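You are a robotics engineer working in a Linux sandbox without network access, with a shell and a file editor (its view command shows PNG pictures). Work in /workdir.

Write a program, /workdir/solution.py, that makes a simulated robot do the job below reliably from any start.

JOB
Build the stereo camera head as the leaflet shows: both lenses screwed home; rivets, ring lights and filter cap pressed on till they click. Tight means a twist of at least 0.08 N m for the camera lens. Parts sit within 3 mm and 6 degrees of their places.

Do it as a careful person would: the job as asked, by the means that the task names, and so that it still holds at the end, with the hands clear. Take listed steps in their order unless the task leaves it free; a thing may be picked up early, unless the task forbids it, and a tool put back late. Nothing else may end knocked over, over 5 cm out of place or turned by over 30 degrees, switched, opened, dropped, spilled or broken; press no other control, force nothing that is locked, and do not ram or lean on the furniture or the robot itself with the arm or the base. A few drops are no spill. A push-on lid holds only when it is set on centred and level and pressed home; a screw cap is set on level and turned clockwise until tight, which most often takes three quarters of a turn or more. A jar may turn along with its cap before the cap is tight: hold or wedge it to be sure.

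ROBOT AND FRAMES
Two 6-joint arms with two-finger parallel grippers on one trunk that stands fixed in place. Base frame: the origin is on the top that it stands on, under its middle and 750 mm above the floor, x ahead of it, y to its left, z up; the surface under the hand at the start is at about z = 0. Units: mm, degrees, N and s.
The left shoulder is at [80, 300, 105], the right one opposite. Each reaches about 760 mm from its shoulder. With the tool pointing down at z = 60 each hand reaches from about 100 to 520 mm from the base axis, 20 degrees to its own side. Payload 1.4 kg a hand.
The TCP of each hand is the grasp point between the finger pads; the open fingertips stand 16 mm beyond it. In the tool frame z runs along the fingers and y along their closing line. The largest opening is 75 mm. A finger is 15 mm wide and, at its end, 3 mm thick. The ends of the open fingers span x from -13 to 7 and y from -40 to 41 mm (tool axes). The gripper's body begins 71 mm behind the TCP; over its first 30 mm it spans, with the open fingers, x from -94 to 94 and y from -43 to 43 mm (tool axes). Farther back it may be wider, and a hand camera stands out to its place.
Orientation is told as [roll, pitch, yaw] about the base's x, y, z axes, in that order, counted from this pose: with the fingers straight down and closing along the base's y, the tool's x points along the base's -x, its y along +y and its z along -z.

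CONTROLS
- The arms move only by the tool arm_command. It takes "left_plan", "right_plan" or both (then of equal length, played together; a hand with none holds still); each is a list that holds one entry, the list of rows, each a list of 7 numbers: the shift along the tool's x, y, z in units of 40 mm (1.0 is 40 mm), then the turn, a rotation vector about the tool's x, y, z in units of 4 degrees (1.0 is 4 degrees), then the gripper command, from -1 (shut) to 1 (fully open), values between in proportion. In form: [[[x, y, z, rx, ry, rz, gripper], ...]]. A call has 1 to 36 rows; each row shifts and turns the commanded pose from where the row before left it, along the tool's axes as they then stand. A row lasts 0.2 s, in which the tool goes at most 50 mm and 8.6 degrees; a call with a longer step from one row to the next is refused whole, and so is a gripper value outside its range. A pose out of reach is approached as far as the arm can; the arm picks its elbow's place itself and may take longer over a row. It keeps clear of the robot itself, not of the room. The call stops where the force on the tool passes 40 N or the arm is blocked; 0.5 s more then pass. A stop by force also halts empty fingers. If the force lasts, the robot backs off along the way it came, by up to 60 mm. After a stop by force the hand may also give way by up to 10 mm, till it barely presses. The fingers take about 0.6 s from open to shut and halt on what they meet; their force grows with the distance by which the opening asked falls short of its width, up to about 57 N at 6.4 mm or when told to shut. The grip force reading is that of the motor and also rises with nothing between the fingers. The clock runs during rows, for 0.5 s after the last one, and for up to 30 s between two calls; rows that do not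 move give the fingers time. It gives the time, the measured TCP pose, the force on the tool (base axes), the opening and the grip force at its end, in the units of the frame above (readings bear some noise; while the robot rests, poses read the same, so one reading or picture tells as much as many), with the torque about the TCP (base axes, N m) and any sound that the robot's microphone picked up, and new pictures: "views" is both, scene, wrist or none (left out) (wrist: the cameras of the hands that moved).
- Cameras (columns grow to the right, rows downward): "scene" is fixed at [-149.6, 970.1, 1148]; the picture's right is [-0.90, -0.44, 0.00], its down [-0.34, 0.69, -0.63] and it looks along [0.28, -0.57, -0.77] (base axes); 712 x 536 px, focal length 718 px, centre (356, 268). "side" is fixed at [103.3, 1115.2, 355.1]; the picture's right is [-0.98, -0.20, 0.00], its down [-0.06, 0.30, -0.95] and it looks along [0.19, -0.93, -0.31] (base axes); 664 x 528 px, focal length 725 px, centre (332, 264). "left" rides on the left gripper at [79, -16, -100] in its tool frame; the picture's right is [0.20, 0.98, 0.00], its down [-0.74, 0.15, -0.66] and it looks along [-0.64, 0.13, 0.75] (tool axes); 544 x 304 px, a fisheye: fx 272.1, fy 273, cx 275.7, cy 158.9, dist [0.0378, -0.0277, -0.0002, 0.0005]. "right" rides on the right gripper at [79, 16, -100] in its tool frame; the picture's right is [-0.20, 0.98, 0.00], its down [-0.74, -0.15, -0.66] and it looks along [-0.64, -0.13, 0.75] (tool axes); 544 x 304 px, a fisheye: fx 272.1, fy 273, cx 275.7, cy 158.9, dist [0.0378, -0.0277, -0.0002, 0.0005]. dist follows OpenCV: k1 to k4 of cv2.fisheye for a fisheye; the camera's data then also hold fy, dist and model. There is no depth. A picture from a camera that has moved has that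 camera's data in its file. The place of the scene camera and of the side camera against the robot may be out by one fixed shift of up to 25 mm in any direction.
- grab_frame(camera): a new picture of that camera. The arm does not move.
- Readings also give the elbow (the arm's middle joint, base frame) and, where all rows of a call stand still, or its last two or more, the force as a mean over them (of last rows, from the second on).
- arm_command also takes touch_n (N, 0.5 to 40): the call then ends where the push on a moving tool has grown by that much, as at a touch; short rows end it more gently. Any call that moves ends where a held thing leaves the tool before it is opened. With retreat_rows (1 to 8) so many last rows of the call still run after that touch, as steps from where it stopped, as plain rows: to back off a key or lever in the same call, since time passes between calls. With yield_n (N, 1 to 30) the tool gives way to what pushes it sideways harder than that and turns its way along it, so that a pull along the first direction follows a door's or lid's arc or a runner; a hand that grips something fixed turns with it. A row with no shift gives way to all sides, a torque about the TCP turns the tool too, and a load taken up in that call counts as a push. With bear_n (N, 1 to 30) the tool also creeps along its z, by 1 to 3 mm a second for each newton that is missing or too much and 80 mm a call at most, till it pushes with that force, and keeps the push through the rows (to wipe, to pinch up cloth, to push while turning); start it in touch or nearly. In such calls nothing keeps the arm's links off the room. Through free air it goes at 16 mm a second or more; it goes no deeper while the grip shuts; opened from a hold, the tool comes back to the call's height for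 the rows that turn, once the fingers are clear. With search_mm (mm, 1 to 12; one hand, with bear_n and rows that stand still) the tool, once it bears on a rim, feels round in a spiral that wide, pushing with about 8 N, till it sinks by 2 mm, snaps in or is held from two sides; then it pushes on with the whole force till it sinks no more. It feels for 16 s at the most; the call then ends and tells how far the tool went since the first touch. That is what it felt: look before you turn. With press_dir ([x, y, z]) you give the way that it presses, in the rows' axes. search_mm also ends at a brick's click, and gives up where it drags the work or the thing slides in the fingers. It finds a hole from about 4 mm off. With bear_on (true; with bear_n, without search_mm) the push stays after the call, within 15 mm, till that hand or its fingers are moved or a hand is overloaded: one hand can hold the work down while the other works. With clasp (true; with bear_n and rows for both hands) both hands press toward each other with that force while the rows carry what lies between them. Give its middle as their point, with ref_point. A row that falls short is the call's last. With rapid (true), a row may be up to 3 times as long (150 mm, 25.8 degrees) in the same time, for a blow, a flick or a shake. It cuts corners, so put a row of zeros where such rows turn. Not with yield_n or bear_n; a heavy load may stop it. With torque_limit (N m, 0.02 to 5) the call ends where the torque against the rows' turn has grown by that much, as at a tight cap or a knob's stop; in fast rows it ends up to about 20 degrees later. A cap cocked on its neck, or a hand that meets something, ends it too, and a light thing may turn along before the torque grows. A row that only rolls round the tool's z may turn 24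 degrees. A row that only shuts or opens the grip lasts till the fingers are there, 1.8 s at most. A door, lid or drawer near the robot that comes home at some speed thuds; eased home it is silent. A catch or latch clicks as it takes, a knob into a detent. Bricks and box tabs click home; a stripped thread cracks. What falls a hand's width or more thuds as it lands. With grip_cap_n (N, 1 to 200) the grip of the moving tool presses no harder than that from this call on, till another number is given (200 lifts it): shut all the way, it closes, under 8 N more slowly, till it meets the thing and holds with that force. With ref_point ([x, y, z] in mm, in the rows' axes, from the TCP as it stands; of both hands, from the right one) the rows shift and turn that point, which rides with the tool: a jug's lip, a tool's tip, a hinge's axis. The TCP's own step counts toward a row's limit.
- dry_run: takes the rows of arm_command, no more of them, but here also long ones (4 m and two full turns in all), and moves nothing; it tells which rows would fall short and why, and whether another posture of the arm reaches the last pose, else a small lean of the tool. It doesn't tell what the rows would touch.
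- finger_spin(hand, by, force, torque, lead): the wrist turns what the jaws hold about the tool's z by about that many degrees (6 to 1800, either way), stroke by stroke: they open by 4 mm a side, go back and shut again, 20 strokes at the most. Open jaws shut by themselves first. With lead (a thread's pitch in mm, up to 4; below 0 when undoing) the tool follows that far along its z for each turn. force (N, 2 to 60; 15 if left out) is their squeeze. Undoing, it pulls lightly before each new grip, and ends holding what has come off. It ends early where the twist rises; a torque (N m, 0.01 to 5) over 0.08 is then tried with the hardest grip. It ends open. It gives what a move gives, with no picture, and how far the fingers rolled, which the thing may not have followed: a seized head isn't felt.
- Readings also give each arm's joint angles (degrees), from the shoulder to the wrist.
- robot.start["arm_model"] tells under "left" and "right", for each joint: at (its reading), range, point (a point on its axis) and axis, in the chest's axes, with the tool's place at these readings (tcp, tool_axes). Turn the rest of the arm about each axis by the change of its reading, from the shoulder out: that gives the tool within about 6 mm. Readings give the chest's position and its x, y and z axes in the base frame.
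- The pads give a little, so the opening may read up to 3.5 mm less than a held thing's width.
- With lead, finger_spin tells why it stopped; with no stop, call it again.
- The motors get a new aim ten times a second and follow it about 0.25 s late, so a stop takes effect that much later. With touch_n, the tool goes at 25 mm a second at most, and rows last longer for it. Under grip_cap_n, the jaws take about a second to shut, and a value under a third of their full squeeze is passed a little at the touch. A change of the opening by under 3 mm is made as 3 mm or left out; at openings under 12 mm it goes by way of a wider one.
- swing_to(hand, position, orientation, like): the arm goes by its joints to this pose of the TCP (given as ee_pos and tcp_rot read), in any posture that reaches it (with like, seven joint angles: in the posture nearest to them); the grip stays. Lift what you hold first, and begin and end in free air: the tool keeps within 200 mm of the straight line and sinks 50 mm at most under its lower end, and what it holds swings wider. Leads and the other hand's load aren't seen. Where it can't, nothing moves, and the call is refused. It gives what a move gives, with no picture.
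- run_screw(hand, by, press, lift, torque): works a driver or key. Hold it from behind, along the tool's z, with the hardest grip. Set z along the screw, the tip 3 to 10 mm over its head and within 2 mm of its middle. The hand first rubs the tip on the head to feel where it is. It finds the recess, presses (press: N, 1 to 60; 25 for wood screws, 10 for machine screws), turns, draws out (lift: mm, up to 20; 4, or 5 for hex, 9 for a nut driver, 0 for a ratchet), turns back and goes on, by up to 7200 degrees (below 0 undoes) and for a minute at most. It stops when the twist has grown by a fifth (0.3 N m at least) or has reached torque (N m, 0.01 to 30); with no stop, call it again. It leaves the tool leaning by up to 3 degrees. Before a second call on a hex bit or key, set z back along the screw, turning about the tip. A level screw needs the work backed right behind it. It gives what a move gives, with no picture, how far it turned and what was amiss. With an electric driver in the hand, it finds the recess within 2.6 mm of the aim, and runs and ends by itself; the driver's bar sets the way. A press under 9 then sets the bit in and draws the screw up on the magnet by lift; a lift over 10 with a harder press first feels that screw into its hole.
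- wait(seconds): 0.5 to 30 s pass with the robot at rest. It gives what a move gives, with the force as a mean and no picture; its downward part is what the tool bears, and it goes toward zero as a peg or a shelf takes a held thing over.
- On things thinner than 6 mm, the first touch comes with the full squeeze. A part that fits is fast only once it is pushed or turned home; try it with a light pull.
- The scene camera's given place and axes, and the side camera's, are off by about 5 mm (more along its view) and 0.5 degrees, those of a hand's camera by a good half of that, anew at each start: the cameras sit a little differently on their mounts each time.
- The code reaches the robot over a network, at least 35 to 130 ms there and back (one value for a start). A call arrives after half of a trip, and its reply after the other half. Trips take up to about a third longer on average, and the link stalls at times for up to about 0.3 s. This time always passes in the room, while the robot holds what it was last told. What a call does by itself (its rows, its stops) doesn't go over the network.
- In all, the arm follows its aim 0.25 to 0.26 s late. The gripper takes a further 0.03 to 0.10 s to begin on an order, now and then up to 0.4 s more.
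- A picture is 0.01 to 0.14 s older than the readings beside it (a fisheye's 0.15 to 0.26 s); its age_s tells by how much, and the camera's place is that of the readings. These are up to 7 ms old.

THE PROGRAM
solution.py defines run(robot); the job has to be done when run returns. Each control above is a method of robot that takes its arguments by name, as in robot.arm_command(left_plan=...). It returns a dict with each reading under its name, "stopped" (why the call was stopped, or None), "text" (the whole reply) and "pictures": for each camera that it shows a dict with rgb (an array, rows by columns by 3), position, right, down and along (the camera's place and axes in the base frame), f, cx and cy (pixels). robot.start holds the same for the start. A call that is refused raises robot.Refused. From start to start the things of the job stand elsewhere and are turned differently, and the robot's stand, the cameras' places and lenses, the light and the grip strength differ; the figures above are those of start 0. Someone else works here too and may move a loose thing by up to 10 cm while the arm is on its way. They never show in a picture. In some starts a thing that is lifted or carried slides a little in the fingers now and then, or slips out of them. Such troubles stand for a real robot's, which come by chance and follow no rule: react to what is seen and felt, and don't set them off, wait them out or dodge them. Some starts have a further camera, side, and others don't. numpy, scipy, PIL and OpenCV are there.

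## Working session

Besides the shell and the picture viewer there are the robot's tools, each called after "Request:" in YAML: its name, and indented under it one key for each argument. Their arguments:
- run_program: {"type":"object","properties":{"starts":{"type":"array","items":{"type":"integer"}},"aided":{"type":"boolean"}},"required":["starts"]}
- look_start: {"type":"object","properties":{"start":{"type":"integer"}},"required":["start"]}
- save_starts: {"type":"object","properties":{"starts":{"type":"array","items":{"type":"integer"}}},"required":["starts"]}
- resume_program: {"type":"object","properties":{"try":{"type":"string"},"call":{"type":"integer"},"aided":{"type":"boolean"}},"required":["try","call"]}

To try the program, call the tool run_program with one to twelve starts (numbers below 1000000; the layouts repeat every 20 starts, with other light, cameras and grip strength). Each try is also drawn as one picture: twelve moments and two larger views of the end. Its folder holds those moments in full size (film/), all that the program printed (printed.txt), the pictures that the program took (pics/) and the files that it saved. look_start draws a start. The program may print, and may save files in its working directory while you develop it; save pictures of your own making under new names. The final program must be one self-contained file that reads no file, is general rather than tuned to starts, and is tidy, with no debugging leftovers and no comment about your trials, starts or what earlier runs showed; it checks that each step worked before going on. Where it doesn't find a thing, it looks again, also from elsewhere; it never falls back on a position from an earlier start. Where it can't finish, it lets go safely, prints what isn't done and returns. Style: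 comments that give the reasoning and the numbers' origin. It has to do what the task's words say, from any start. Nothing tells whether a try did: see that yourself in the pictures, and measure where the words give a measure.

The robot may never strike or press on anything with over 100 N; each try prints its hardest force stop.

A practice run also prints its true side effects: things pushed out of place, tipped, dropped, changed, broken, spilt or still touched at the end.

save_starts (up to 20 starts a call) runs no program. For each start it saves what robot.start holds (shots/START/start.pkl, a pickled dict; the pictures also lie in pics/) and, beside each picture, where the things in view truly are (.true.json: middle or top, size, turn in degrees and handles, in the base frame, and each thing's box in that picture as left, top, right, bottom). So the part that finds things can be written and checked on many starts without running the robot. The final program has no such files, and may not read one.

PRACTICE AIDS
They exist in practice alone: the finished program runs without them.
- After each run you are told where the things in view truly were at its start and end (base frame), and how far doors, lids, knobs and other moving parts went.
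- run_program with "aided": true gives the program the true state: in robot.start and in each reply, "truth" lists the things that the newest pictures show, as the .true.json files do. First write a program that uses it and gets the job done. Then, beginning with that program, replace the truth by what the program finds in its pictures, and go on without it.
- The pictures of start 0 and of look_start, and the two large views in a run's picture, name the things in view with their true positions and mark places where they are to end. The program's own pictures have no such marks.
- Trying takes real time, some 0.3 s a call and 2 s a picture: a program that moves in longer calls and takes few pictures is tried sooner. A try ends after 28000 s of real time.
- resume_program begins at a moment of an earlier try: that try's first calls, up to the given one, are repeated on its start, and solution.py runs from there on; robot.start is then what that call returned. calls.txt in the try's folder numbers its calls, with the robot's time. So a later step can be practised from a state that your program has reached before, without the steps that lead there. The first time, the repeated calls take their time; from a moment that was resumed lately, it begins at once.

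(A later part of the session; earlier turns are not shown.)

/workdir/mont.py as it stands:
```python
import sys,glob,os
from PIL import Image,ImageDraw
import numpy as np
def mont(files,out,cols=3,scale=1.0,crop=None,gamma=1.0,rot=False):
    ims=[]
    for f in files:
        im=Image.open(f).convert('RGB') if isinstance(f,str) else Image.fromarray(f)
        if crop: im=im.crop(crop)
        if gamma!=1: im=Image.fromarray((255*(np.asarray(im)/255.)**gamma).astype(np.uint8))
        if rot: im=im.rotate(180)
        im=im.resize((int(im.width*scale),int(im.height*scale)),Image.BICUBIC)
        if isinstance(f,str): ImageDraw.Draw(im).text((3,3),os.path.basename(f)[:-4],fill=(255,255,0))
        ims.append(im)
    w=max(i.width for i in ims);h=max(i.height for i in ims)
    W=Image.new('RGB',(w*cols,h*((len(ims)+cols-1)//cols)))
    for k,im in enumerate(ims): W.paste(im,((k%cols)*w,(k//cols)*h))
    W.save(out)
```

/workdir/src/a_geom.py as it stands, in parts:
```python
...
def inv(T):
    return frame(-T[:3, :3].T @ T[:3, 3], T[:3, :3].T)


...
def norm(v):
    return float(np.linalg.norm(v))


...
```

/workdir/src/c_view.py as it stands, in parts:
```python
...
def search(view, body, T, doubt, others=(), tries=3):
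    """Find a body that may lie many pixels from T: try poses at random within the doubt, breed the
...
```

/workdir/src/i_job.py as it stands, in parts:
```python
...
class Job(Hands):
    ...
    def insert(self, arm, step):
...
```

View /workdir/tmp/a.png

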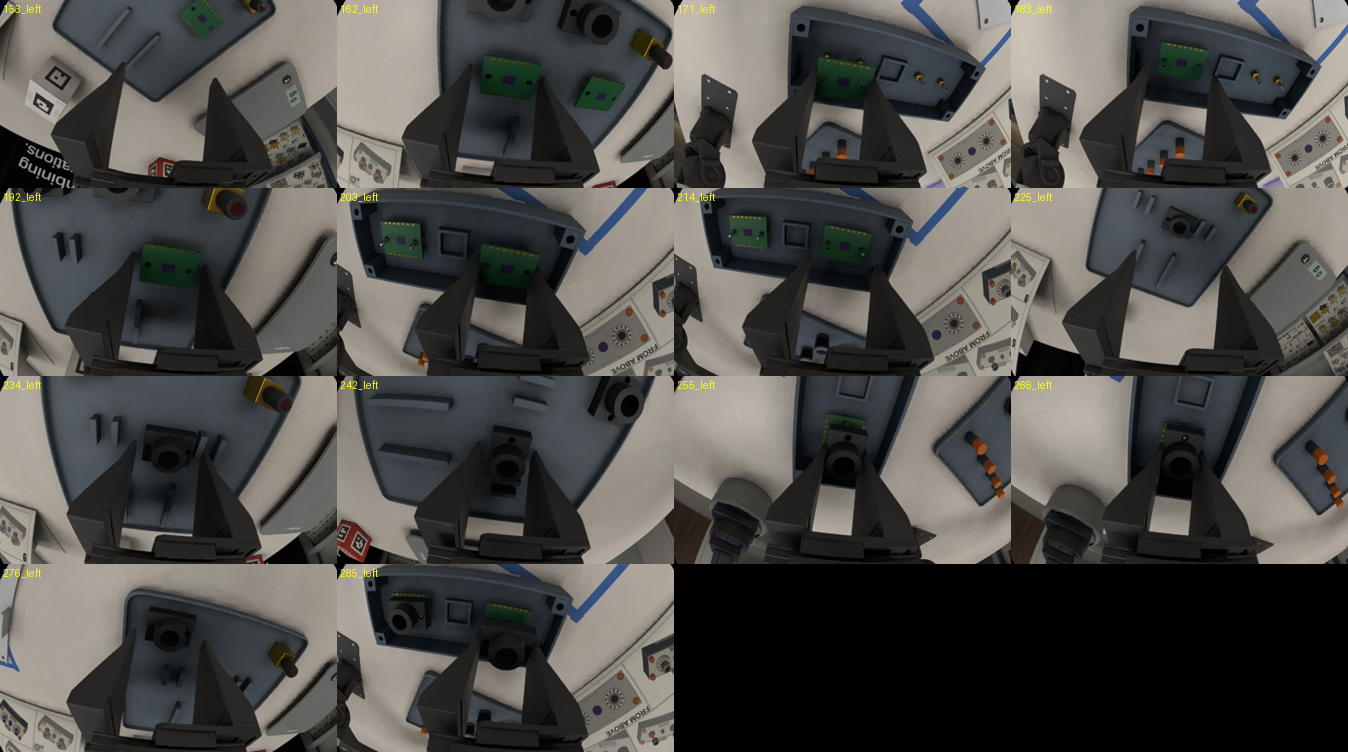

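```bash
cd /workdir && cat runs/030_start76/pics/162_left.json | head -c 900; echo; cat > dev/visits.py <<'EOF'
# usage: visits.py run  -- where the hands worked low down, from the pictures' camera data
import sys,glob,json,numpy as np
for d in sorted(glob.glob(f'/workdir/runs/{sys.argv[1]}_start*')):
    out=[];cur=None
    for f in sorted(glob.glob(d+'/pics/*.json')):
        n,side=f.split('/')[-1][:-5].split('_')
        if side not in('left','right') or n=='000': continue
        j=json.load(open(f)); s=1 if side=='left' else -1
        C=np.c_[j['right'],j['down'],j['along']]
        M=np.c_[[0.2*s,0.98,0],[-0.74,0.15*s,-0.66],[-0.64,0.13*s,0.75]]
        R=C@np.linalg.inv(M); p=np.array(j['position'])-R@[79,-16*s,-100]
        high=p[2]>112
        if cur and cur['side']==side and ((high and cur['high']) or (not high and not cur['high'] and np.linalg.norm(p[:2]-cur['p'][:2])<22)):
            cur['n']+=1; cur['z']=min(cur['z'],p[2]); cur['p']=p
        else:
            cur=dict(side=side,high=high,p=p,z=p[2],n=1,at=int(n)); out.append(cur)
    print(d.split('/')[-1],' '.join(f"{c['at']}:{c['side'][0].upper()}"+(f"^x{c['n']}" if c['high'] else f"({c['p'][0]:.0f},{c['p'][1]:.0f},{c['z']:.0f})x{c['n']}") for c in out if c['at']>60 ))
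    print()
EOF
python dev/visits.py 030
```

```text
{"position": [215.8, 396.3, 122.4], "right": [-0.1675, 0.9859, 0.0103], "down": [0.7095, 0.1132, 0.6956], "along": [0.6845, 0.1237, -0.7184], "f": 272.1, "cx": 275.7, "cy": 158.9, "fy": 273.0, "dist": [0.0378, -0.0277, -0.0002, 0.0005], "model": "fisheye", "age_s": 0.16}
030_start60 65:R^x11 108:L(309,118,37)x5 123:L(251,21,55)x1 125:L(269,37,56)x1 128:L(216,-60,54)x2 138:L(300,529,28)x4 151:L(210,7,46)x4 167:L(305,620,29)x5 182:L(154,-79,50)x4 196:L(240,517,23)x5 210:L(209,6,51)x5 228:L(243,583,23)x4 240:L(154,-79,53)x6 264:L(243,649,34)x4 276:L(183,-37,48)x5 293:L(356,597,44)x6 310:L(171,-33,98)x1 312:L(215,-55,68)x4 329:R(269,-255,40)x4 340:R(202,70,71)x6 367:R(265,-204,41)x4 378:R(160,-117,67)x5 400:R(269,-152,41)x4 412:R(258,33,70)x5 434:R(268,-100,43)x4 445:R(103,-84,70)x5 468:R(351,-184,32)x4 479:R(208,16,83)x6 547:R(352,-116,34)x4 559:R(155,-65,83)x5 628:R^x1 631:R(348,-250,22)x5 645:R(182,-23,70)x6 671:R(418,-229,73)x1 675:R^x3 685:R(391,-240,22)x5 698:R^x1 701:R(207,18,70)x5 726:R(418,-128,23)x4 737:R^x1 741:R(155,-63,70)x3

030_start62 64:R^x11 105:L(184,175,38)x4 116:L(198,88,55)x2 120:L(203,-2,57)x2 131:L(310,443,25)x5 147:L(266,-13,45)x5 165:L(310,532,26)x5 179:L(181,-63,46)x5 200:L(247,425,22)x4 211:L(266,-14,49)x5 228:L(247,491,22)x5 243:L(181,-63,50)x5 258:L(247,555,31)x4 271:L(223,-37,47)x8 308:L(378,569,39)x5 323:L(217,-30,97)x1 325:L(240,-71,66)x5 345:R(270,-295,40)x4 356:R(278,33,67)x5 383:R(271,-244,37)x5 397:R(152,-110,66)x6 424:R(270,-192,39)x4 435:R(313,-22,66)x5 454:R(269,-142,38)x5 468:R(121,-53,66)x5 491:R(351,-224,32)x4 501:R(262,-12,79)x5 570:R^x1 573:R(350,-159,33)x4 584:R(171,-61,79)x4 646:R(352,-288,19)x4 656:R(216,-36,65)x5 679:R(419,-268,22)x5 693:R^x1 697:R(262,-15,66)x4 717:R(418,-171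,22)x4 728:R(171,-62,66)x5

030_start67 63:R^x11 105:L(175,81,37)x4 116:L(150,30,55)x2 121:L(124,-25,59)x2 133:L(266,412,41)x4 147:L(305,206,49)x2 156:L^x1 160:L(294,556,29)x4 171:L(184,11,46)x5 187:L(297,465,27)x5 202:L(155,-85,48)x5 218:L(233,517,25)x4 229:L(182,14,48)x5 247:L(235,448,23)x4 259:L(155,-85,51)x5 276:L(228,587,35)x4 289:L(166,-39,46)x7 315:L(221,208,22)x4 325:L(173,-41,98)x1 327:L(124,-28,67)x6 363:R(263,-150,41)x4 373:R(164,78,70)x6 402:R(266,-201,38)x5 415:R(183,-112,66)x5 444:R(265,-252,38)x4 455:R(227,63,68)x6 486:R(265,-304,38)x4 497:R(119,-95,66)x5 518:R(349,-165,31)x4 529:R(187,32,82)x6 601:R(349,-233,31)x4 612:R(160,-65,80)x5 693:R(345,-297,19)x5 706:R(172,-19,69)x6 732:R(413,-178,21)x4 742:R^x1 746:R(185,32,69)x4 764:R(415,-279,20)x4 774:R(161,-64,66)x6

030_start68 63:R^x11 104:L(267,120,39)x4 116:L(216,42,57)x2 121:L(186,-27,60)x2 131:L(338,497,33)x4 144:L(227,159,46)x2 153:L^x2 160:L(310,322,25)x4 171:L(248,-42,47)x5 189:L(304,416,26)x4 202:L(159,-91,50)x5 219:L(245,370,22)x4 230:L(248,-42,51)x6 250:L(249,301,23)x4 262:L(161,-92,55)x5 283:L(241,435,31)x4 294:L(205,-67,50)x5 314:L(230,159,23)x4 326:L(196,-57,103)x1 328:L(218,-101,71)x5 359:R(268,-250,40)x4 370:R(280,10,65)x5 391:R(268,-299,40)x4 402:R(154,-135,67)x5 451:R(272,-346,39)x4 461:R(309,-46,65)x5 493:R(274,-395,41)x4 504:R(126,-75,69)x5 527:R(350,-257,32)x4 538:R(262,-39,80)x6 608:R(352,-323,31)x5 620:R(176,-85,79)x6 692:R(353,-383,20)x4 703:R(216,-63,65)x5 720:R(416,-265,21)x4 731:R^x1 735:R(261,-37,66)x4 754:R(419,-357,20)x4 766:R^x1 770:R(174,-87,65)x3

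030_start70 64:R^x11 105:L(290,128,39)x4 116:L(259,44,55)x1 118:L(222,43,59)x1 120:L(189,-41,59)x2 131:L(299,500,27)x4 144:L(162,-103,49)x5 162:L(313,405,26)x4 173:L(250,-53,46)x4 187:L(242,451,23)x4 200:L(162,-101,52)x5 219:L(251,382,22)x4 230:L(252,-51,49)x5 252:L(230,521,33)x4 265:L(208,-77,50)x8 302:L(354,463,42)x4 314:L(198,-66,103)x1 317:L(222,-111,72)x6 342:R(261,-184,40)x4 354:R(157,-138,65)x6 388:R(260,-233,39)x4 398:R(283,10,65)x6 425:R(262,-281,39)x4 436:R(127,-83,67)x6 459:R(261,-330,38)x4 470:R(315,-47,65)x9 581:R(341,-198,31)x4 592:R(181,-92,79)x6 659:R(344,-261,30)x4 669:R(260,-39,77)x6 749:R(337,-323,64)x1 753:R^x2 760:R(373,-261,19)x4 770:R(220,-63,68)x5 793:R^x1 795:R(217,-67,64)x3 811:R(406,-211,21)x4 822:R(176,-89,65)x6 849:R(407,-304,20)x5 863:R^x1 867:R(265,-39,66)x4

030_start72 64:R^x11 107:L(237,87,41)x4 117:L(203,6,61)x1 120:L(232,41,57)x1 122:L(202,-42,56)x2 133:L(303,576,27)x4 145:L(176,15,45)x5 164:L(304,485,26)x4 175:L(155,-85,48)x4 190:L(239,534,24)x4 203:L(176,16,54)x6 224:L(242,469,23)x5 238:L(155,-84,52)x5 254:L(234,602,31)x4 267:L(164,-38,47)x11 314:L(361,585,40)x4 326:L(151,-37,100)x1 329:L(202,-42,71)x5 348:R(268,-264,40)x4 359:R(153,77,71)x6 388:R(267,-212,40)x4 407:R^x2 413:R(268,-212,41)x4 423:R(185,-112,67)x5 445:R(269,-161,41)x4 457:R(216,67,71)x6 484:R(270,-111,41)x4 495:R(120,-101,67)x6 520:R(350,-194,31)x4 532:R(179,33,82)x6 602:R(352,-128,32)x5 616:R(161,-70,82)x6 687:R(348,-259,20)x5 700:R(168,-18,69)x6 724:R(414,-240,20)x4 735:R^x1 738:R(177,32,69)x5 760:R(418,-142,21)x5 775:R^x1 777:R(160,-66,67)x4

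030_start74 64:R^x11 105:L(191,305,37)x4 117:L(180,198,55)x1 119:L(232,223,55)x1 122:L(223,121,57)x2 132:L(291,515,39)x4 147:L(310,262,47)x2 156:L^x2 162:L(306,634,29)x5 177:L(253,66,45)x4 192:L(305,547,27)x4 205:L(162,99,45)x5 224:L(246,594,25)x5 238:L(255,64,50)x4 253:L(245,529,24)x4 265:L(161,100,49)x6 290:L(246,662,34)x4 302:L(211,81,46)x5 320:L(228,265,23)x4 332:L(214,88,98)x1 334:L(196,46,66)x6 370:R(271,-92,40)x4 382:R(300,97,68)x6 470:R(269,-40,43)x4 481:R(105,99,72)x8 554:R(277,-143,41)x4 566:R(284,36,67)x6 592:R(276,-198,41)x4 602:R(127,160,73)x4 621:R(351,-52,34)x4 632:R(250,79,81)x6 709:R(355,-119,35)x5 723:R(154,118,87)x5 789:R(357,-183,24)x4 800:R(206,98,69)x5 818:R(418,-61,25)x5 832:R^x1 836:R(250,85,73)x6 865:R(423,-161,25)x4 876:R^x1 879:R(157,113,71)x5

030_start75 64:R^x11 106:L(179,173,39)x4 116:L(156,97,55)x2 121:L(131,1,57)x2 132:L(300,515,27)x5 147:L(188,33,45)x5 165:L(299,605,28)x4 177:L(156,-59,46)x5 195:L(239,497,24)x4 206:L(187,35,50)x6 224:L(235,564,73)x1 228:L^x2 234:L(305,560,26)x7 258:L(153,-58,53)x6 280:L(238,630,33)x4 292:L(170,-11,47)x6 315:L(370,535,42)x4 327:L(158,-10,99)x1 329:L(208,-25,67)x6 358:R(260,-239,40)x4 370:R(166,89,71)x5 393:R(261,-187,39)x4 405:R(164,-103,66)x6 436:R(260,-137,40)x4 448:R(226,67,69)x6 472:R(260,-85,42)x4 483:R(102,-81,70)x5 503:R(342,-170,32)x4 513:R(182,40,83)x4 572:R^x1 575:R(342,-102,32)x4 587:R(149,-56,81)x6 659:R(342,-237,22)x4 669:R(164,-8,71)x4 686:R(408,-217,22)x4 697:R^x1 701:R(182,39,69)x5 724:R^x2 730:R(408,-119,21)x5 744:R^x1 747:R(146,-53,68)x3

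030_start76 62:R^x11 103:L(297,66,39)x4 115:L(246,-18,58)x1 118:L(288,-20,54)x1 120:L(241,-104,58)x2 131:L(336,564,39)x4 143:L(257,168,45)x2 153:L^x1 156:L(300,413,26)x5 171:L(175,-88,46)x4 186:L(299,508,26)x4 199:L(275,-52,46)x5 218:L(233,467,72)x1 222:L^x2 228:L(300,472,25)x7 250:L(175,-91,56)x6 274:L(237,396,22)x4 285:L(273,-51,50)x5 303:L(228,536,31)x4 315:L(225,-70,47)x5 334:L(257,168,23)x4 346:L(228,-76,99)x1 348:L(212,-33,69)x5 377:R(269,-356,40)x4 387:R(159,-111,65)x5 411:R(271,-306,39)x4 422:R(307,15,66)x5 444:R(274,-253,40)x4 455:R(134,-52,67)x5 482:R(275,-202,39)x4 493:R(330,-44,64)x6 520:R(356,-291,31)x4 531:R(186,-67,78)x6 609:R(355,-224,30)x4 619:R(277,-33,78)x5 681:R(350,-355,21)x4 691:R(233,-49,66)x5 710:R(418,-340,23)x5 723:R(183,-67,66)x5 745:R(419,-240,20)x4 755:R(281,-26,65)x6

030_start79 63:R^x11 105:L(214,156,39)x4 115:L(173,79,56)x2 120:L(132,-1,56)x2 132:L(290,525,40)x4 145:L(293,224,46)x2 154:L^x2 161:L(299,578,26)x5 174:L(188,38,44)x4 190:L(314,492,25)x4 202:L(156,-59,46)x5 219:L(244,527,22)x4 230:L(186,37,48)x5 247:L(255,464,22)x4 258:L(155,-59,50)x4 272:L(232,588,28)x4 286:L(175,-14,48)x6 305:L(213,229,71)x1 309:L^x1 312:L(255,181,24)x4 323:L(180,-16,98)x1 325:L(135,2,71)x15 425:R(258,-131,43)x4 435:R(167,69,71)x5 456:R(265,-179,42)x4 466:R(167,-120,70)x5 499:R(267,-227,42)x4 509:R(231,49,70)x6 534:R(273,-274,42)x5 547:R(107,-102,70)x5 570:R(340,-140,33)x4 582:R(186,18,84)x5 649:R(343,-205,32)x5 661:R(153,-76,83)x5 727:R(348,-263,21)x4 738:R(168,-26,70)x6 764:R(406,-145,22)x4 775:R^x1 777:R(184,20,70)x3 792:R(414,-237,22)x4 803:R^x1 806:R(150,-72,70)x4

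030_start81 65:R^x11 106:L(318,56,37)x5 122:L(291,6,62)x1 124:L(256,-16,59)x1 126:L(230,-70,59)x2 137:L(277,450,40)x4 150:L(245,187,47)x2 159:L(250,520,27)x5 173:L(276,-24,48)x4 189:L(257,433,25)x5 205:L(179,-31,49)x5 220:L(192,476,25)x4 232:L(275,-26,53)x6 256:L(196,411,24)x4 268:L(179,-30,53)x5 288:L(183,541,30)x4 300:L(227,-28,49)x7 324:L(247,186,24)x4 336:L(230,-36,97)x1 338:L(230,14,67)x4 354:R(219,-292,41)x4 365:R(313,17,67)x5 389:R(219,-243,42)x4 399:R(133,-56,67)x6 433:R(216,-188,40)x4 443:R(315,-49,65)x14 686:R(217,-136,40)x4 697:R(128,11,67)x6 724:R(301,-223,31)x4 734:R(271,-18,79)x6 809:R(301,-154,31)x4 819:R(176,-19,80)x6 893:R(299,-288,21)x4 904:R(223,-19,66)x6 929:R(365,-266,21)x4 939:R(272,-18,65)x5 961:R(364,-167,22)x4 971:R^x1 973:R(171,-20,66)x4

030_start89 65:R^x11 107:L(199,68,38)x4 118:L(155,20,55)x2 123:L(114,-21,55)x2 134:L(299,418,24)x4 145:L(173,15,46)x5 162:L(303,326,25)x4 174:L(148,-80,47)x4 188:L(243,372,21)x4 200:L(174,15,49)x5 216:L(243,304,20)x4 227:L(150,-80,51)x5 246:L(233,436,29)x4 258:L(157,-30,46)x5 277:L(358,406,41)x4 289:L(147,-29,99)x1 291:L(197,-38,67)x6 329:R(269,-253,39)x5 344:R(149,73,70)x6 371:R(269,-305,38)x4 383:R(176,-117,65)x6 410:R(267,-357,39)x4 422:R(213,60,68)x7 463:R(265,-407,40)x4 474:R(111,-102,67)x4 496:R(348,-270,31)x5 508:R(174,24,80)x6 578:R(348,-337,31)x5 592:R(153,-75,79)x6 659:R(350,-404,21)x4 672:R(162,-24,66)x6 696:R(414,-282,22)x4 708:R^x1 710:R(172,28,69)x4 729:R(416,-384,21)x5 745:R^x1 748:R(150,-70,67)x4
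```

```bash
cd /workdir && cat > dev/pp.py <<'EOF'
# usage: pp.py scale cols run:lo-hi ...   (raw pictures of a run)
import glob,sys
sys.path.insert(0,'/workdir')
from mont import mont
fs=[]
for a in sys.argv[3:]:
    r,ns=a.split(':')
    al=sorted(f for f in glob.glob(f'/workdir/runs/{r}/pics/*.png') if 'left' in f or 'right' in f)
    for n in ns.split(','):
        lo,hi=(n.split('-')*2)[:2]; fs+=[f for f in al if int(lo)<=int(f.split('/')[-1].split('_')[0])<=int(hi)]
mont(fs,'/workdir/tmp/a.png',int(sys.argv[2]),float(sys.argv[1])); print([f.split('/')[-1].split('_')[0] for f in fs])
EOF
python dev/pp.py 0.65 4 030_start72:388-423 030_start70:770-811
```

```text
['388', '390', '393', '396', '407', '410', '413', '415', '417', '420', '423', '770', '774', '776', '779', '789', '793', '795', '797', '808', '811']
```

View /workdir/tmp/a.png

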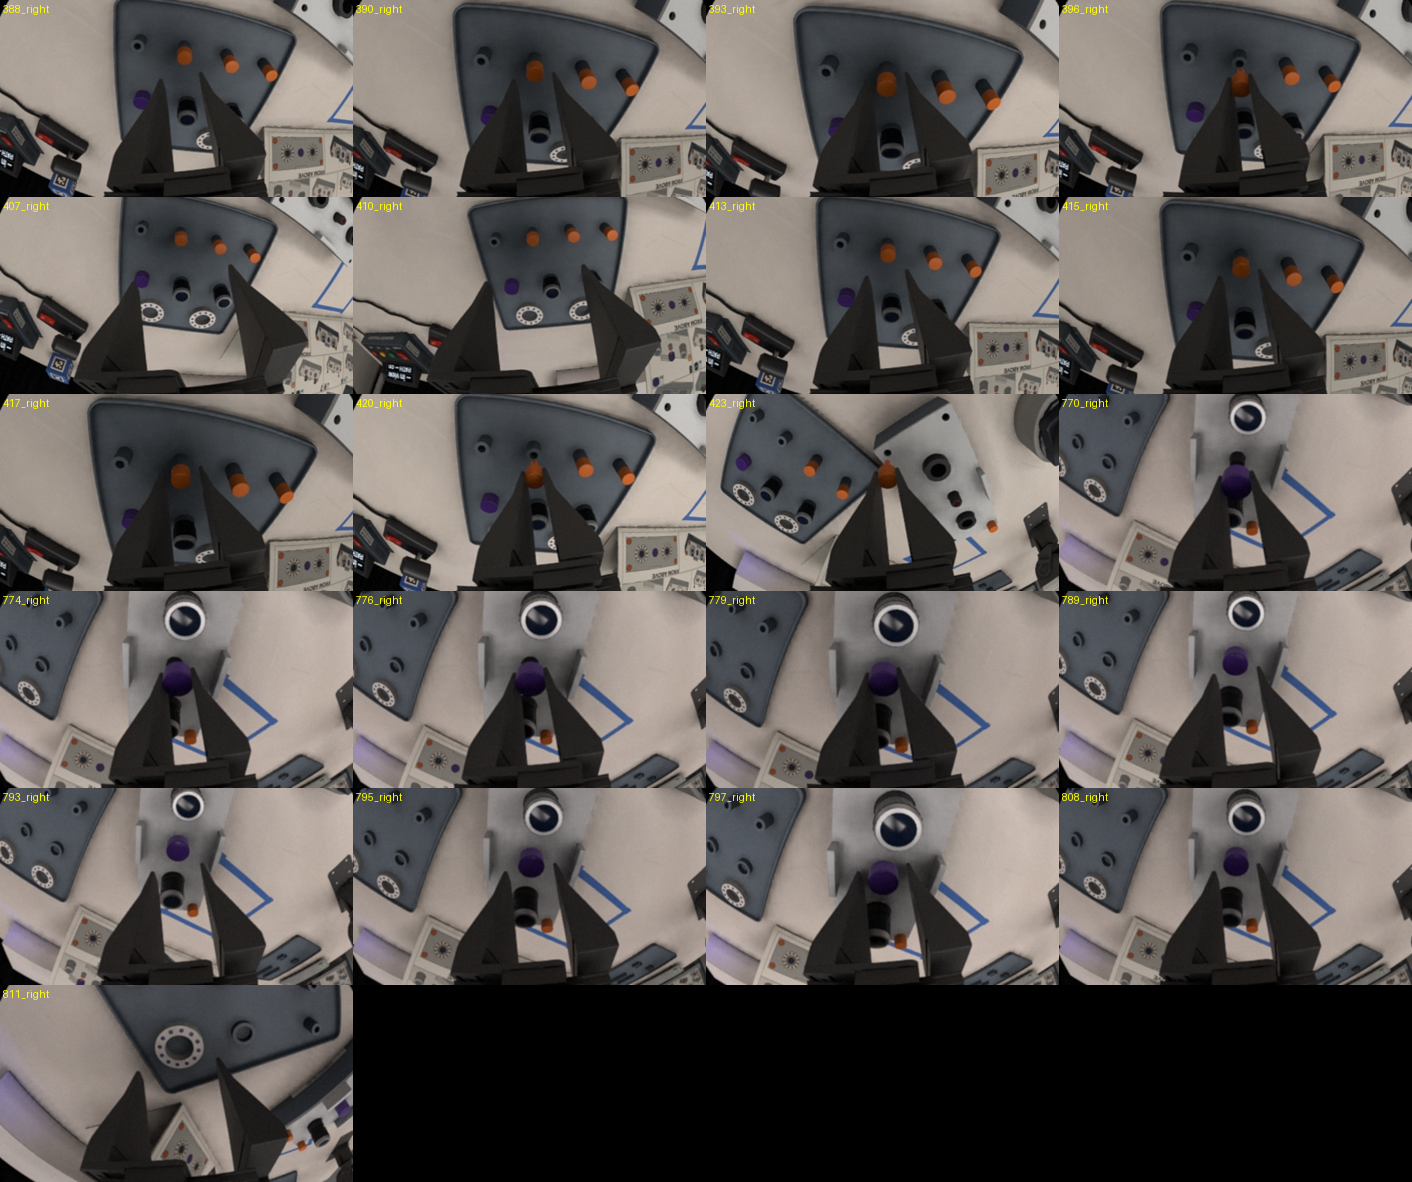

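```bash
cd /workdir && python dev/pp.py 0.62 4 030_start81:443-700 && sed -n '440,690p' runs/030_start81/calls.txt | awk '{printf "%s:%s ", $1, substr($4,1,1)}' | tr -s ' ' | sed -E 's/[0-9]+:a //g'
```

```text
['443', '447', '452', '491', '533', '537', '578', '582', '624', '628', '669', '672', '676', '683', '686', '689', '691', '694', '697']
440:s 442:g 478:s 482:g 486:g 522:s 526:g 530:g 566:s 570:g 574:g 611:s 614:g 617:g 621:g 628:g 630:s 631:g 633:g 635:g 638:g 640:s 641:g 645:g 649:g 653:g 657:g 664:g 666:s 667:g 669:g 671:g 674:g 676:s 677:g 680:g 683:g 687:g 690:g 
```

View /workdir/tmp/a.png

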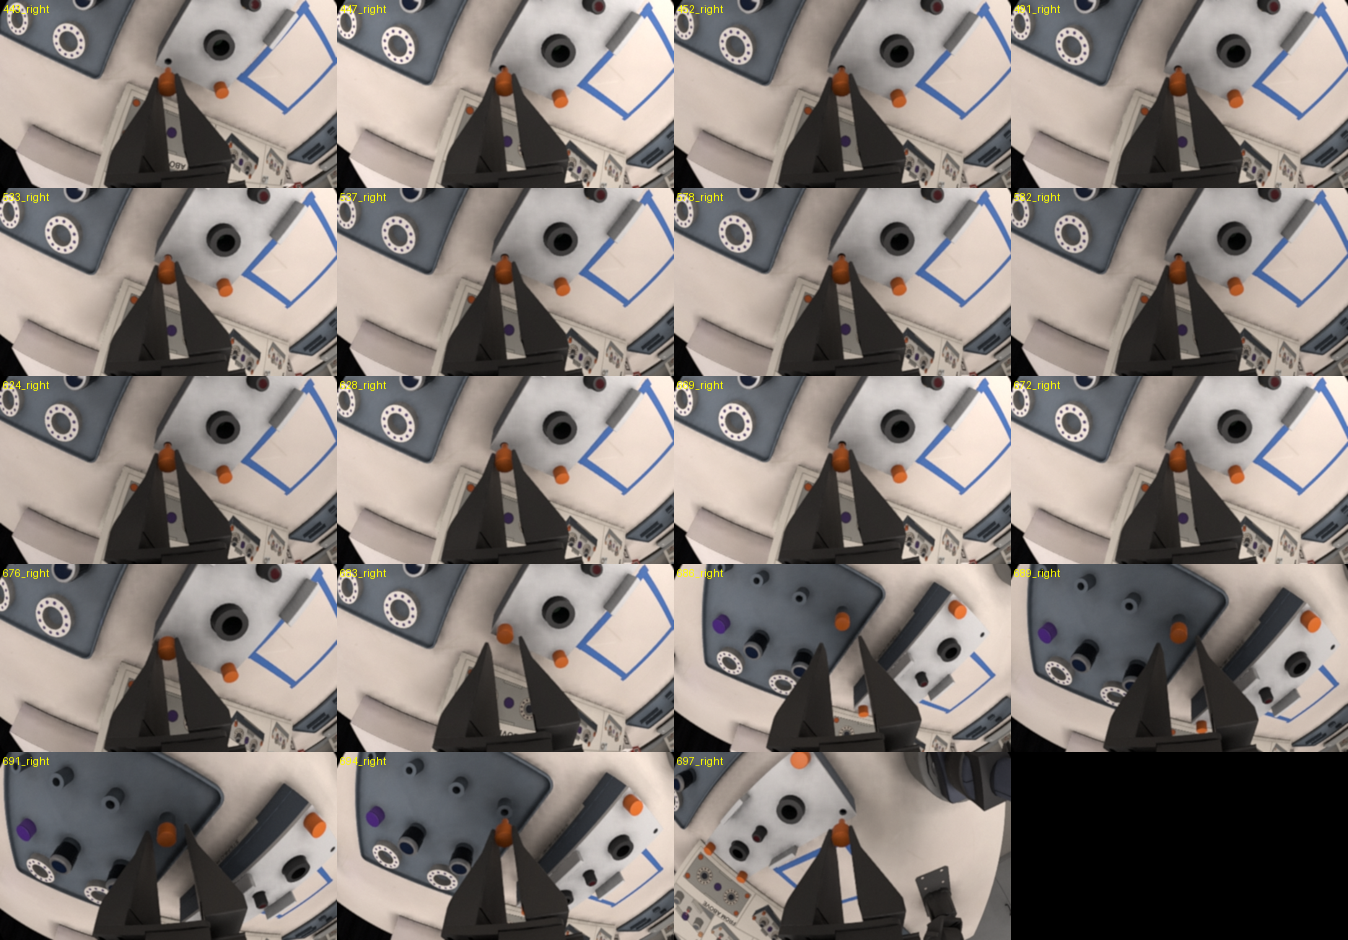

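```bash
cd /workdir && awk '/PLACED rivet/{c++} c==3' runs/029_start57/log.txt | grep -v -E ' share |head pan' | cut -c1-150 | head -80
```

```text
 486   820 PLACED rivet True [-0.54 -0.19 -0.03 -0.13 -0.12 -0.  ] 29.77
 486   820 STATE before 9 wall 2004.45 cpu 45.42
 486   820 grasp rivet 3.19 0 20.00 0.27 [0]
 493   830 at grasp [-0.49  0.83  0.06  0.11  0.29  0.18]
 494   832 gripped 13.50 58.90
 496   834 in hand [ 0.51  0.31 37.83] 1.55
 496   834 seat cost 1.53 73.73
 499   839 STATE over 9 wall 2036.80 cpu 46.48
 503   847 hover 0.93 [-0.61 -0.01  1.68 -0.18 -0.21  0.22]
 505   850 hover 0.15 [ 0.04  0.56  1.52 -0.13  0.04 -0.15]
 506   853 dipped [-0.64 -0.2  -1.55 -0.97  0.36 -0.25] [-0.34, -0.24, 5.04]
 507   855 sunk 36.50 [-1.02 -0.14 14.38  0.34  0.19 -0.17] level 44.17 [0.38, 1.73, 6.91]
 509   857 hop 0 [-1.17  0.03 14.61  0.4   0.06  0.04] 44.40
 510   859 dipped [-0.    0.24  4.   -0.8   0.28  0.05] [-0.33, -0.79, 7.35]
 511   860 dipped [-0.25  0.23  3.77 -0.99  0.34  0.15] [0.07, 0.5, 11.47]
 513   863 hop 1 [-0.47 -0.09 14.8  -0.17  0.26  0.04] 44.59
 514   865 dipped [ 0.22  0.11  3.93 -1.18  0.41 -0.05] [-0.02, 0.04, 9.04]
 515   866 dipped [-0.02  0.43  3.61 -1.87  0.56  0.06] [-0.33, 0.62, 11.58]
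 517   869 hop 2 [-0.52 -0.55 14.62 -0.08  0.22  0.04] 44.41
 518   870 dipped [ 0.22 -0.32  3.79 -0.9   0.31  0.05] [-0.52, 0.03, 8.71]
 519   872 dipped [ 0.15 -0.36  3.56 -1.43  0.61 -0.05] [-0.06, 0.13, 12.34]
 521   874 hop 3 [-0.45 -0.15 14.89 -0.3   0.2   0.14] 44.69
 522   876 dipped [ 0.27  0.02  3.75 -1.22  0.32  0.16] [0.21, 0.27, 11.3]
 523   878 dipped [-0.18  0.08  3.53 -1.78  0.52  0.16] [0.7, 0.43, 11.35]
 525   880 hop 4 [-0.63 -0.21 14.71 -0.19  0.17 -0.16] 44.50
 526   882 dipped [-0.04 -0.12  3.81 -1.42  0.3  -0.14] [0.38, 0.32, 10.91]
 527   883 dipped [-0.02 -0.13  3.66 -1.57  0.47 -0.24] [0.21, 0.17, 11.77]
 529   886 hop 5 [-0.2  -0.41 14.71 -0.2   0.17 -0.06] 44.51
 530   888 dipped [ 0.24 -0.19  3.93 -1.18  0.41  0.05] [-0.22, -0.16, 8.87]
 531   889 dipped [ 0.35 -0.02  3.83 -1.78  0.52  0.06] [0.42, 0.5, 10.62]
 533   892 hop 6 [-0.92 -0.21 14.76 -0.36  0.33  0.04] 44.55
 534   894 dipped [-0.23 -0.01  3.87 -1.58  0.46  0.06] [0.01, 0.07, 9.17]
 535   895 dipped [-0.15 -0.04  3.57 -2.16  0.65  0.26] [0.4, 0.68, 10.89]
 537   897 hop 7 [-1.04 -0.45 14.82 -0.07  0.23  0.04] 44.60
 538   899 dipped [-0.58 -0.19  4.03 -1.17  0.42  0.05] [0.27, -0.31, 9.62]
 539   901 dipped [ 0.07 -0.52  3.76 -1.55  0.55 -0.05] [0.2, 0.82, 11.4]
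 543   905 hover 0.76 [-0.49  0.81  2.73 -0.24  0.07  0.14]
 547   914 hover 0.30 [ 0.34  0.23  1.53 -0.1   0.27 -0.13]
 548   916 dipped [ 0.51 -0.59 -1.64 -1.07  0.52 -0.22] [-0.12, -0.77, 4.48]
 549   918 sunk 36.50 [-0.71 -0.66 14.22  0.29  0.14 -0.23] level 44.01 [0.21, 0.68, 7.35]
 551   920 hop 0 [-0.42 -0.76 14.35  0.22 -0.04 -0.22] 44.14
 552   922 dipped [ 0.33 -0.12  3.81 -0.72 -0.01 -0.2 ] [-0.16, -0.77, 7.03]
 553   924 dipped [ 0.63 -0.11  3.71 -1.18  0.16 -0.4 ] [-0.4, 0.17, 11.98]
 555   926 hop 1 [-0.41 -0.66 14.58 -0.17  0.09  0.08] 44.37
 556   928 dipped [ 0.24 -0.25  3.67 -0.77  0.2   0.19] [0.39, 0.22, 10.9]
 557   929 dipped [ 0.25 -0.2   3.55 -1.59  0.28  0.3 ] [0.44, 0.66, 11.36]
 559   932 hop 2 [-0.32 -0.8  14.49 -0.05  0.14  0.08] 44.28
 560   934 dipped [ 0.87 -0.42  3.7  -1.02  0.39 -0.02] [-0.72, -0.3, 9.36]
 561   935 dipped [ 0.77 -0.49  3.63 -1.27  0.58 -0.02] [-0.12, 0.37, 11.69]
 563   938 hop 3 [-0.38 -0.86 14.63 -0.33  0.24  0.18] 44.42
 564   940 dipped [ 0.46 -0.54  3.78 -1.24  0.37  0.09] [0.06, -0.36, 9.33]
 565   941 dipped [ 0.61 -0.45  3.54 -1.43  0.44 -0.01] [0.12, 0.51, 11.99]
 567   943 hop 4 [-0.77 -0.83 14.54 -0.22  0.22 -0.12] 44.33
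 568   945 dipped [ 0.2  -0.4   3.7  -1.16  0.25 -0.21] [0.28, 0.38, 9.89]
 569   947 dipped [ 0.46 -0.13  3.48 -1.73  0.45 -0.2 ] [-0.01, 0.65, 12.3]
 571   949 hop 5 [-0.05 -0.8  14.75 -0.24  0.21  0.08] 44.54
 572   951 dipped [ 0.88 -0.62  3.68 -1.26  0.36  0.29] [-0.14, -0.16, 10.21]
 573   952 dipped [ 0.64 -0.51  3.52 -1.85  0.78  0.18] [0.29, 0.7, 11.92]
 575   955 hop 6 [ 0.22  0.54 14.14 -0.38  0.06 -0.11] 43.95
 576   957 dipped [ 0.61  0.17 -5.05 -2.29  0.35 -0.18] [0.09, 0.01, 0.32]
 577   958 sunk 30.30 [-0.5   0.26  1.71 -0.19 -0.   -0.01] level 31.51 [0.03, 0.52, 0.61]
 578   958 seen [ 0.07  0.    1.51 -0.1   0.09 -0.29]
 579   961 bear 8 [ 0.44  0.57 -0.6   0.13 -0.11  0.12] [-0.37, 0.13, 6.2]
 580   963 bear 12 [ 0.16  0.68 -1.06  0.32 -0.18  0.22] [-0.09, 0.13, 11.38]
 581   964   !! arm_command  heard: snap
 581   964 bear 16 [ 0.07  0.35 -2.06  0.32 -0.18  0.12] [-0.86, -0.13, 15.48]
```

```bash
cd /workdir && python - <<'EOF'
import glob,re
for f in sorted(glob.glob('runs/02[5-9]_start*/log.txt')):
    L=[l for l in open(f) if not re.search(' share |head pan',l)]
    k=0
    for i,l in enumerate(L):
        if 'PLACED rivet' in l: k+=1
        m=re.search(r'sunk 36.50 \[(.*?)\] level (\S+) \[(.*?)\]',l)
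        if m and float(m.group(2))>38.8:
            hops=0;j=i+1
            while j<len(L) and re.search(r' (hop|dipped|wiggle) ',L[j]):
                hops+=bool(re.search(' (hop|wiggle) ',L[j])); j+=1
            prev=[x for x in L[max(0,i-4):i] if 'hover' in x][-1:]
            hv=re.search(r'\[(.*?)\]',prev[0]).group(1).split()[:3] if prev else ''
            print(f[5:16],'rivet',k+1,'level',m.group(2),'xy',m.group(1).split()[:2],'Fz',m.group(3).split(',')[2],'hops',hops,'->',L[j].split()[2:4], 'hover',hv)
EOF
```

```text
025_start40 rivet 2 level 41.47 xy ['-1.02', '-0.62'] Fz  4.9 hops 6 -> ['sunk', '30.30'] hover ['0.02', '0.18', '1.88']
025_start40 rivet 4 level 41.87 xy ['-0.23', '-1.16'] Fz  5.31 hops 3 -> ['sunk', '30.30'] hover ['0.55', '1.69', '4.03']
025_start42 rivet 1 level 41.50 xy ['0.7', '0.83'] Fz  4.43 hops 3 -> ['sunk', '30.30'] hover ['0.36', '-0.03', '1.28']
025_start43 rivet 1 level 41.11 xy ['1.33', '-0.33'] Fz  3.5 hops 12 -> ['hover', '4.89'] hover ['0.11', '0.39', '0.78']
025_start43 rivet 1 level 41.35 xy ['-0.11', '0.64'] Fz  3.24 hops 8 -> ['sunk', '30.30'] hover ['0.72', '-0.19', '2.11']
025_start43 rivet 2 level 41.60 xy ['0.41', '-1.21'] Fz  4.28 hops 6 -> ['sunk', '30.30'] hover ['0.2', '0.2', '1.92']
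025_start44 rivet 1 level 41.36 xy ['-0.49', '1.84'] Fz  3.44 hops 12 -> ['stray', '0.56'] hover ['-0.11', '0.12', '1.85']
025_start44 rivet 1 level 41.10 xy ['0.46', '0.3'] Fz  4.94 hops 12 -> ['hover', '1.05'] hover ['0.13', '0.51', '2.14']
025_start44 rivet 1 level 41.25 xy ['-0.48', '-0.33'] Fz  4.96 hops 12 -> ['hover', '0.52'] hover ['0.18', '0.21', '2.42']
025_start44 rivet 1 level 41.01 xy ['-0.18', '0.02'] Fz  4.7 hops 12 -> ['hover', '0.30'] hover ['-0.01', '0.69', '1.31']
025_start44 rivet 1 level 40.96 xy ['0.3', '-0.26'] Fz  4.8 hops 12 -> ['hover', '0.37'] hover ['-0.54', '-0.17', '1.72']
025_start44 rivet 1 level 41.32 xy ['0.21', '-0.48'] Fz  2.95 hops 12 -> ['hover', '4.92'] hover ['0.44', '0.08', '1.96']
025_start46 rivet 1 level 42.23 xy ['-0.41', '0.46'] Fz  4.38 hops 12 -> ['hover', '2.82'] hover ['0.24', '0.9', '1.71']
025_start46 rivet 1 level 42.25 xy ['-0.53', '1.21'] Fz  3.18 hops 12 -> ['hover', '3.88'] hover ['0.65', '0.19', '2.6']
025_start46 rivet 1 level 42.18 xy ['1.09', '-0.07'] Fz  3.74 hops 12 -> ['hover', '2.47'] hover ['0.23', '-0.42', '1.48']
025_start46 rivet 1 level 42.30 xy ['0.85', '0.69'] Fz  3.38 hops 4 -> ['sunk', '30.30'] hover ['0.69', '0.31', '2.9']
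025_start46 rivet 2 level 42.23 xy ['-1.02', '-0.46'] Fz  5.95 hops 6 -> ['sunk', '30.30'] hover ['0.17', '0.05', '2.23']
025_start47 rivet 2 level 40.71 xy ['-1.3', '-0.63'] Fz  5.58 hops 12 -> ['hover', '0.28'] hover ['0.26', '0.24', '2.77']
025_start47 rivet 2 level 40.53 xy ['-1.18', '-1.19'] Fz  2.65 hops 3 -> ['sunk', '30.30'] hover ['0.57', '0.32', '1.83']
025_start47 rivet 3 level 41.40 xy ['-0.01', '0.6'] Fz  1.96 hops 12 -> ['hover', '0.23'] hover ['0.05', '-0.06', '1.84']
025_start54 rivet 1 level 42.52 xy ['-0.95', '1.51'] Fz  4.44 hops 2 -> ['sunk', '30.30'] hover ['-0.43', '-0.17', '2.1']
025_start54 rivet 2 level 40.66 xy ['-0.21', '-0.89'] Fz  3.8 hops 3 -> ['sunk', '30.30'] hover ['-0.41', '1.11', '2.71']
025_start55 rivet 1 level 42.33 xy ['0.29', '1.63'] Fz  3.5 hops 6 -> ['sunk', '30.30'] hover ['0.53', '0.25', '2.66']
025_start55 rivet 2 level 41.41 xy ['-1.05', '-0.52'] Fz  2.84 hops 8 -> ['hover', '0.75'] hover ['0.28', '0.44', '1.29']
025_start69 rivet 2 level 44.04 xy ['-0.43', '-0.53'] Fz  7.54 hops 12 -> ['sunk', '30.30'] hover ['0.12', '0.36', '1.45']
027_start44 rivet 1 level 41.04 xy ['-0.08', '1.29'] Fz  3.98 hops 0 -> ['lifted', '['] hover ['-0.1', '0.29', '1.15']
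027_start44 rivet 1 level 41.47 xy ['-0.41', '-2.18'] Fz  5.84 hops 0 -> ['lifted', '[-0.63'] hover ['0.07', '-0.09', '2.23']
027_start44 rivet 1 level 41.56 xy ['0.01', '-2.31'] Fz  6.25 hops 0 -> ['lifted', '[-0.98'] hover ['-0.19', '0.15', '1.8']
029_start48 rivet 2 level 40.95 xy ['-0.9', '-0.38'] Fz  5.11 hops 1 -> ['sunk', '30.30'] hover ['0.36', '0.58', '1.91']
029_start51 rivet 1 level 42.57 xy ['-0.4', '-1.13'] Fz  4.05 hops 1 -> ['sunk', '30.30'] hover ['0.39', '-0.02', '1.97']
029_start51 rivet 2 level 41.24 xy ['-1.08', '-0.41'] Fz  4.6 hops 1 -> ['sunk', '30.30'] hover ['0.35', '0.67', '2.']
029_start53 rivet 2 level 41.47 xy ['-1.25', '-1.14'] Fz  3.65 hops 2 -> ['sunk', '30.30'] hover ['0.36', '0.77', '0.96']
029_start53 rivet 3 level 41.28 xy ['0.12', '0.36'] Fz  3.25 hops 1 -> ['sunk', '30.30'] hover ['0.17', '0.74', '2.1']
029_start53 rivet 4 level 41.56 xy ['-0.71', '-0.91'] Fz  4.03 hops 1 -> ['sunk', '30.30'] hover ['0.38', '-0.06', '0.8']
029_start56 rivet 1 level 41.77 xy ['-0.84', '-1.61'] Fz  6.08 hops 1 -> ['sunk', '30.30'] hover ['-0.06', '-0.09', '0.38']
029_start56 rivet 4 level 44.37 xy ['-1.11', '-1.2'] Fz  5.7 hops 2 -> ['sunk', '30.30'] hover ['0.08', '0.25', '2.22']
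029_start57 rivet 2 level 43.98 xy ['-1.31', '-1.1'] Fz  7.54 hops 1 -> ['sunk', '30.30'] hover ['0.36', '0.99', '3.17']
029_start57 rivet 3 level 40.96 xy ['-0.22', '-0.18'] Fz  4.29 hops 1 -> ['sunk', '30.30'] hover ['-0.26', '0.08', '1.04']
029_start57 rivet 4 level 44.17 xy ['-1.02', '-0.14'] Fz  6.91 hops 8 -> ['hover', '0.76'] hover ['0.04', '0.56', '1.52']
029_start57 rivet 4 level 44.01 xy ['-0.71', '-0.66'] Fz  7.35 hops 7 -> ['sunk', '30.30'] hover ['0.34', '0.23', '1.53']
029_start58 rivet 2 level 41.13 xy ['-1.17', '-0.92'] Fz  5.27 hops 1 -> ['sunk', '30.30'] hover ['0.25', '0.74', '1.91']
029_start58 rivet 4 level 42.09 xy ['-1.06', '-0.78'] Fz  4.26 hops 1 -> ['sunk', '30.30'] hover ['0.21', '0.98', '2.61']
029_start59 rivet 1 level 42.67 xy ['0.12', '-0.81'] Fz  2.71 hops 1 -> ['sunk', '30.30'] hover ['-0.26', '0.38', '1.47']
029_start59 rivet 2 level 40.84 xy ['-0.41', '-0.68'] Fz  4.6 hops 1 -> ['sunk', '30.30'] hover ['0.7', '-0.3', '1.41']
029_start59 rivet 4 level 44.11 xy ['-1.3', '-1.82'] Fz  9.41 hops 4 -> ['sunk', '30.30'] hover ['-0.31', '0.1', '1.12']
029_start63 rivet 1 level 41.85 xy ['0.09', '0.57'] Fz  2.93 hops 2 -> ['sunk', '30.30'] hover ['0.26', '-0.33', '2.07']
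029_start63 rivet 2 level 39.70 xy ['-0.49', '0.64'] Fz  2.06 hops 1 -> ['sunk', '30.30'] hover ['0.2', '0.81', '2.04']
029_start64 rivet 2 level 41.57 xy ['-0.38', '0.52'] Fz  3.24 hops 1 -> ['sunk', '30.30'] hover ['-0.03', '0.69', '2.75']
029_start64 rivet 3 level 44.52 xy ['-0.36', '-0.6'] Fz  3.88 hops 1 -> ['sunk', '30.30'] hover ['0.02', '0.52', '2.03']
029_start65 rivet 2 level 44.21 xy ['-1.16', '-1.57'] Fz  10.06 hops 2 -> ['sunk', '30.30'] hover ['0.09', '0.34', '1.85']
029_start65 rivet 4 level 41.76 xy ['-1.1', '-0.46'] Fz  2.88 hops 1 -> ['sunk', '30.30'] hover ['-0.04', '0.65', '1.51']
029_start66 rivet 2 level 41.06 xy ['-0.57', '-0.57'] Fz  5.45 hops 1 -> ['sunk', '30.30'] hover ['0.27', '0.54', '1.36']
```

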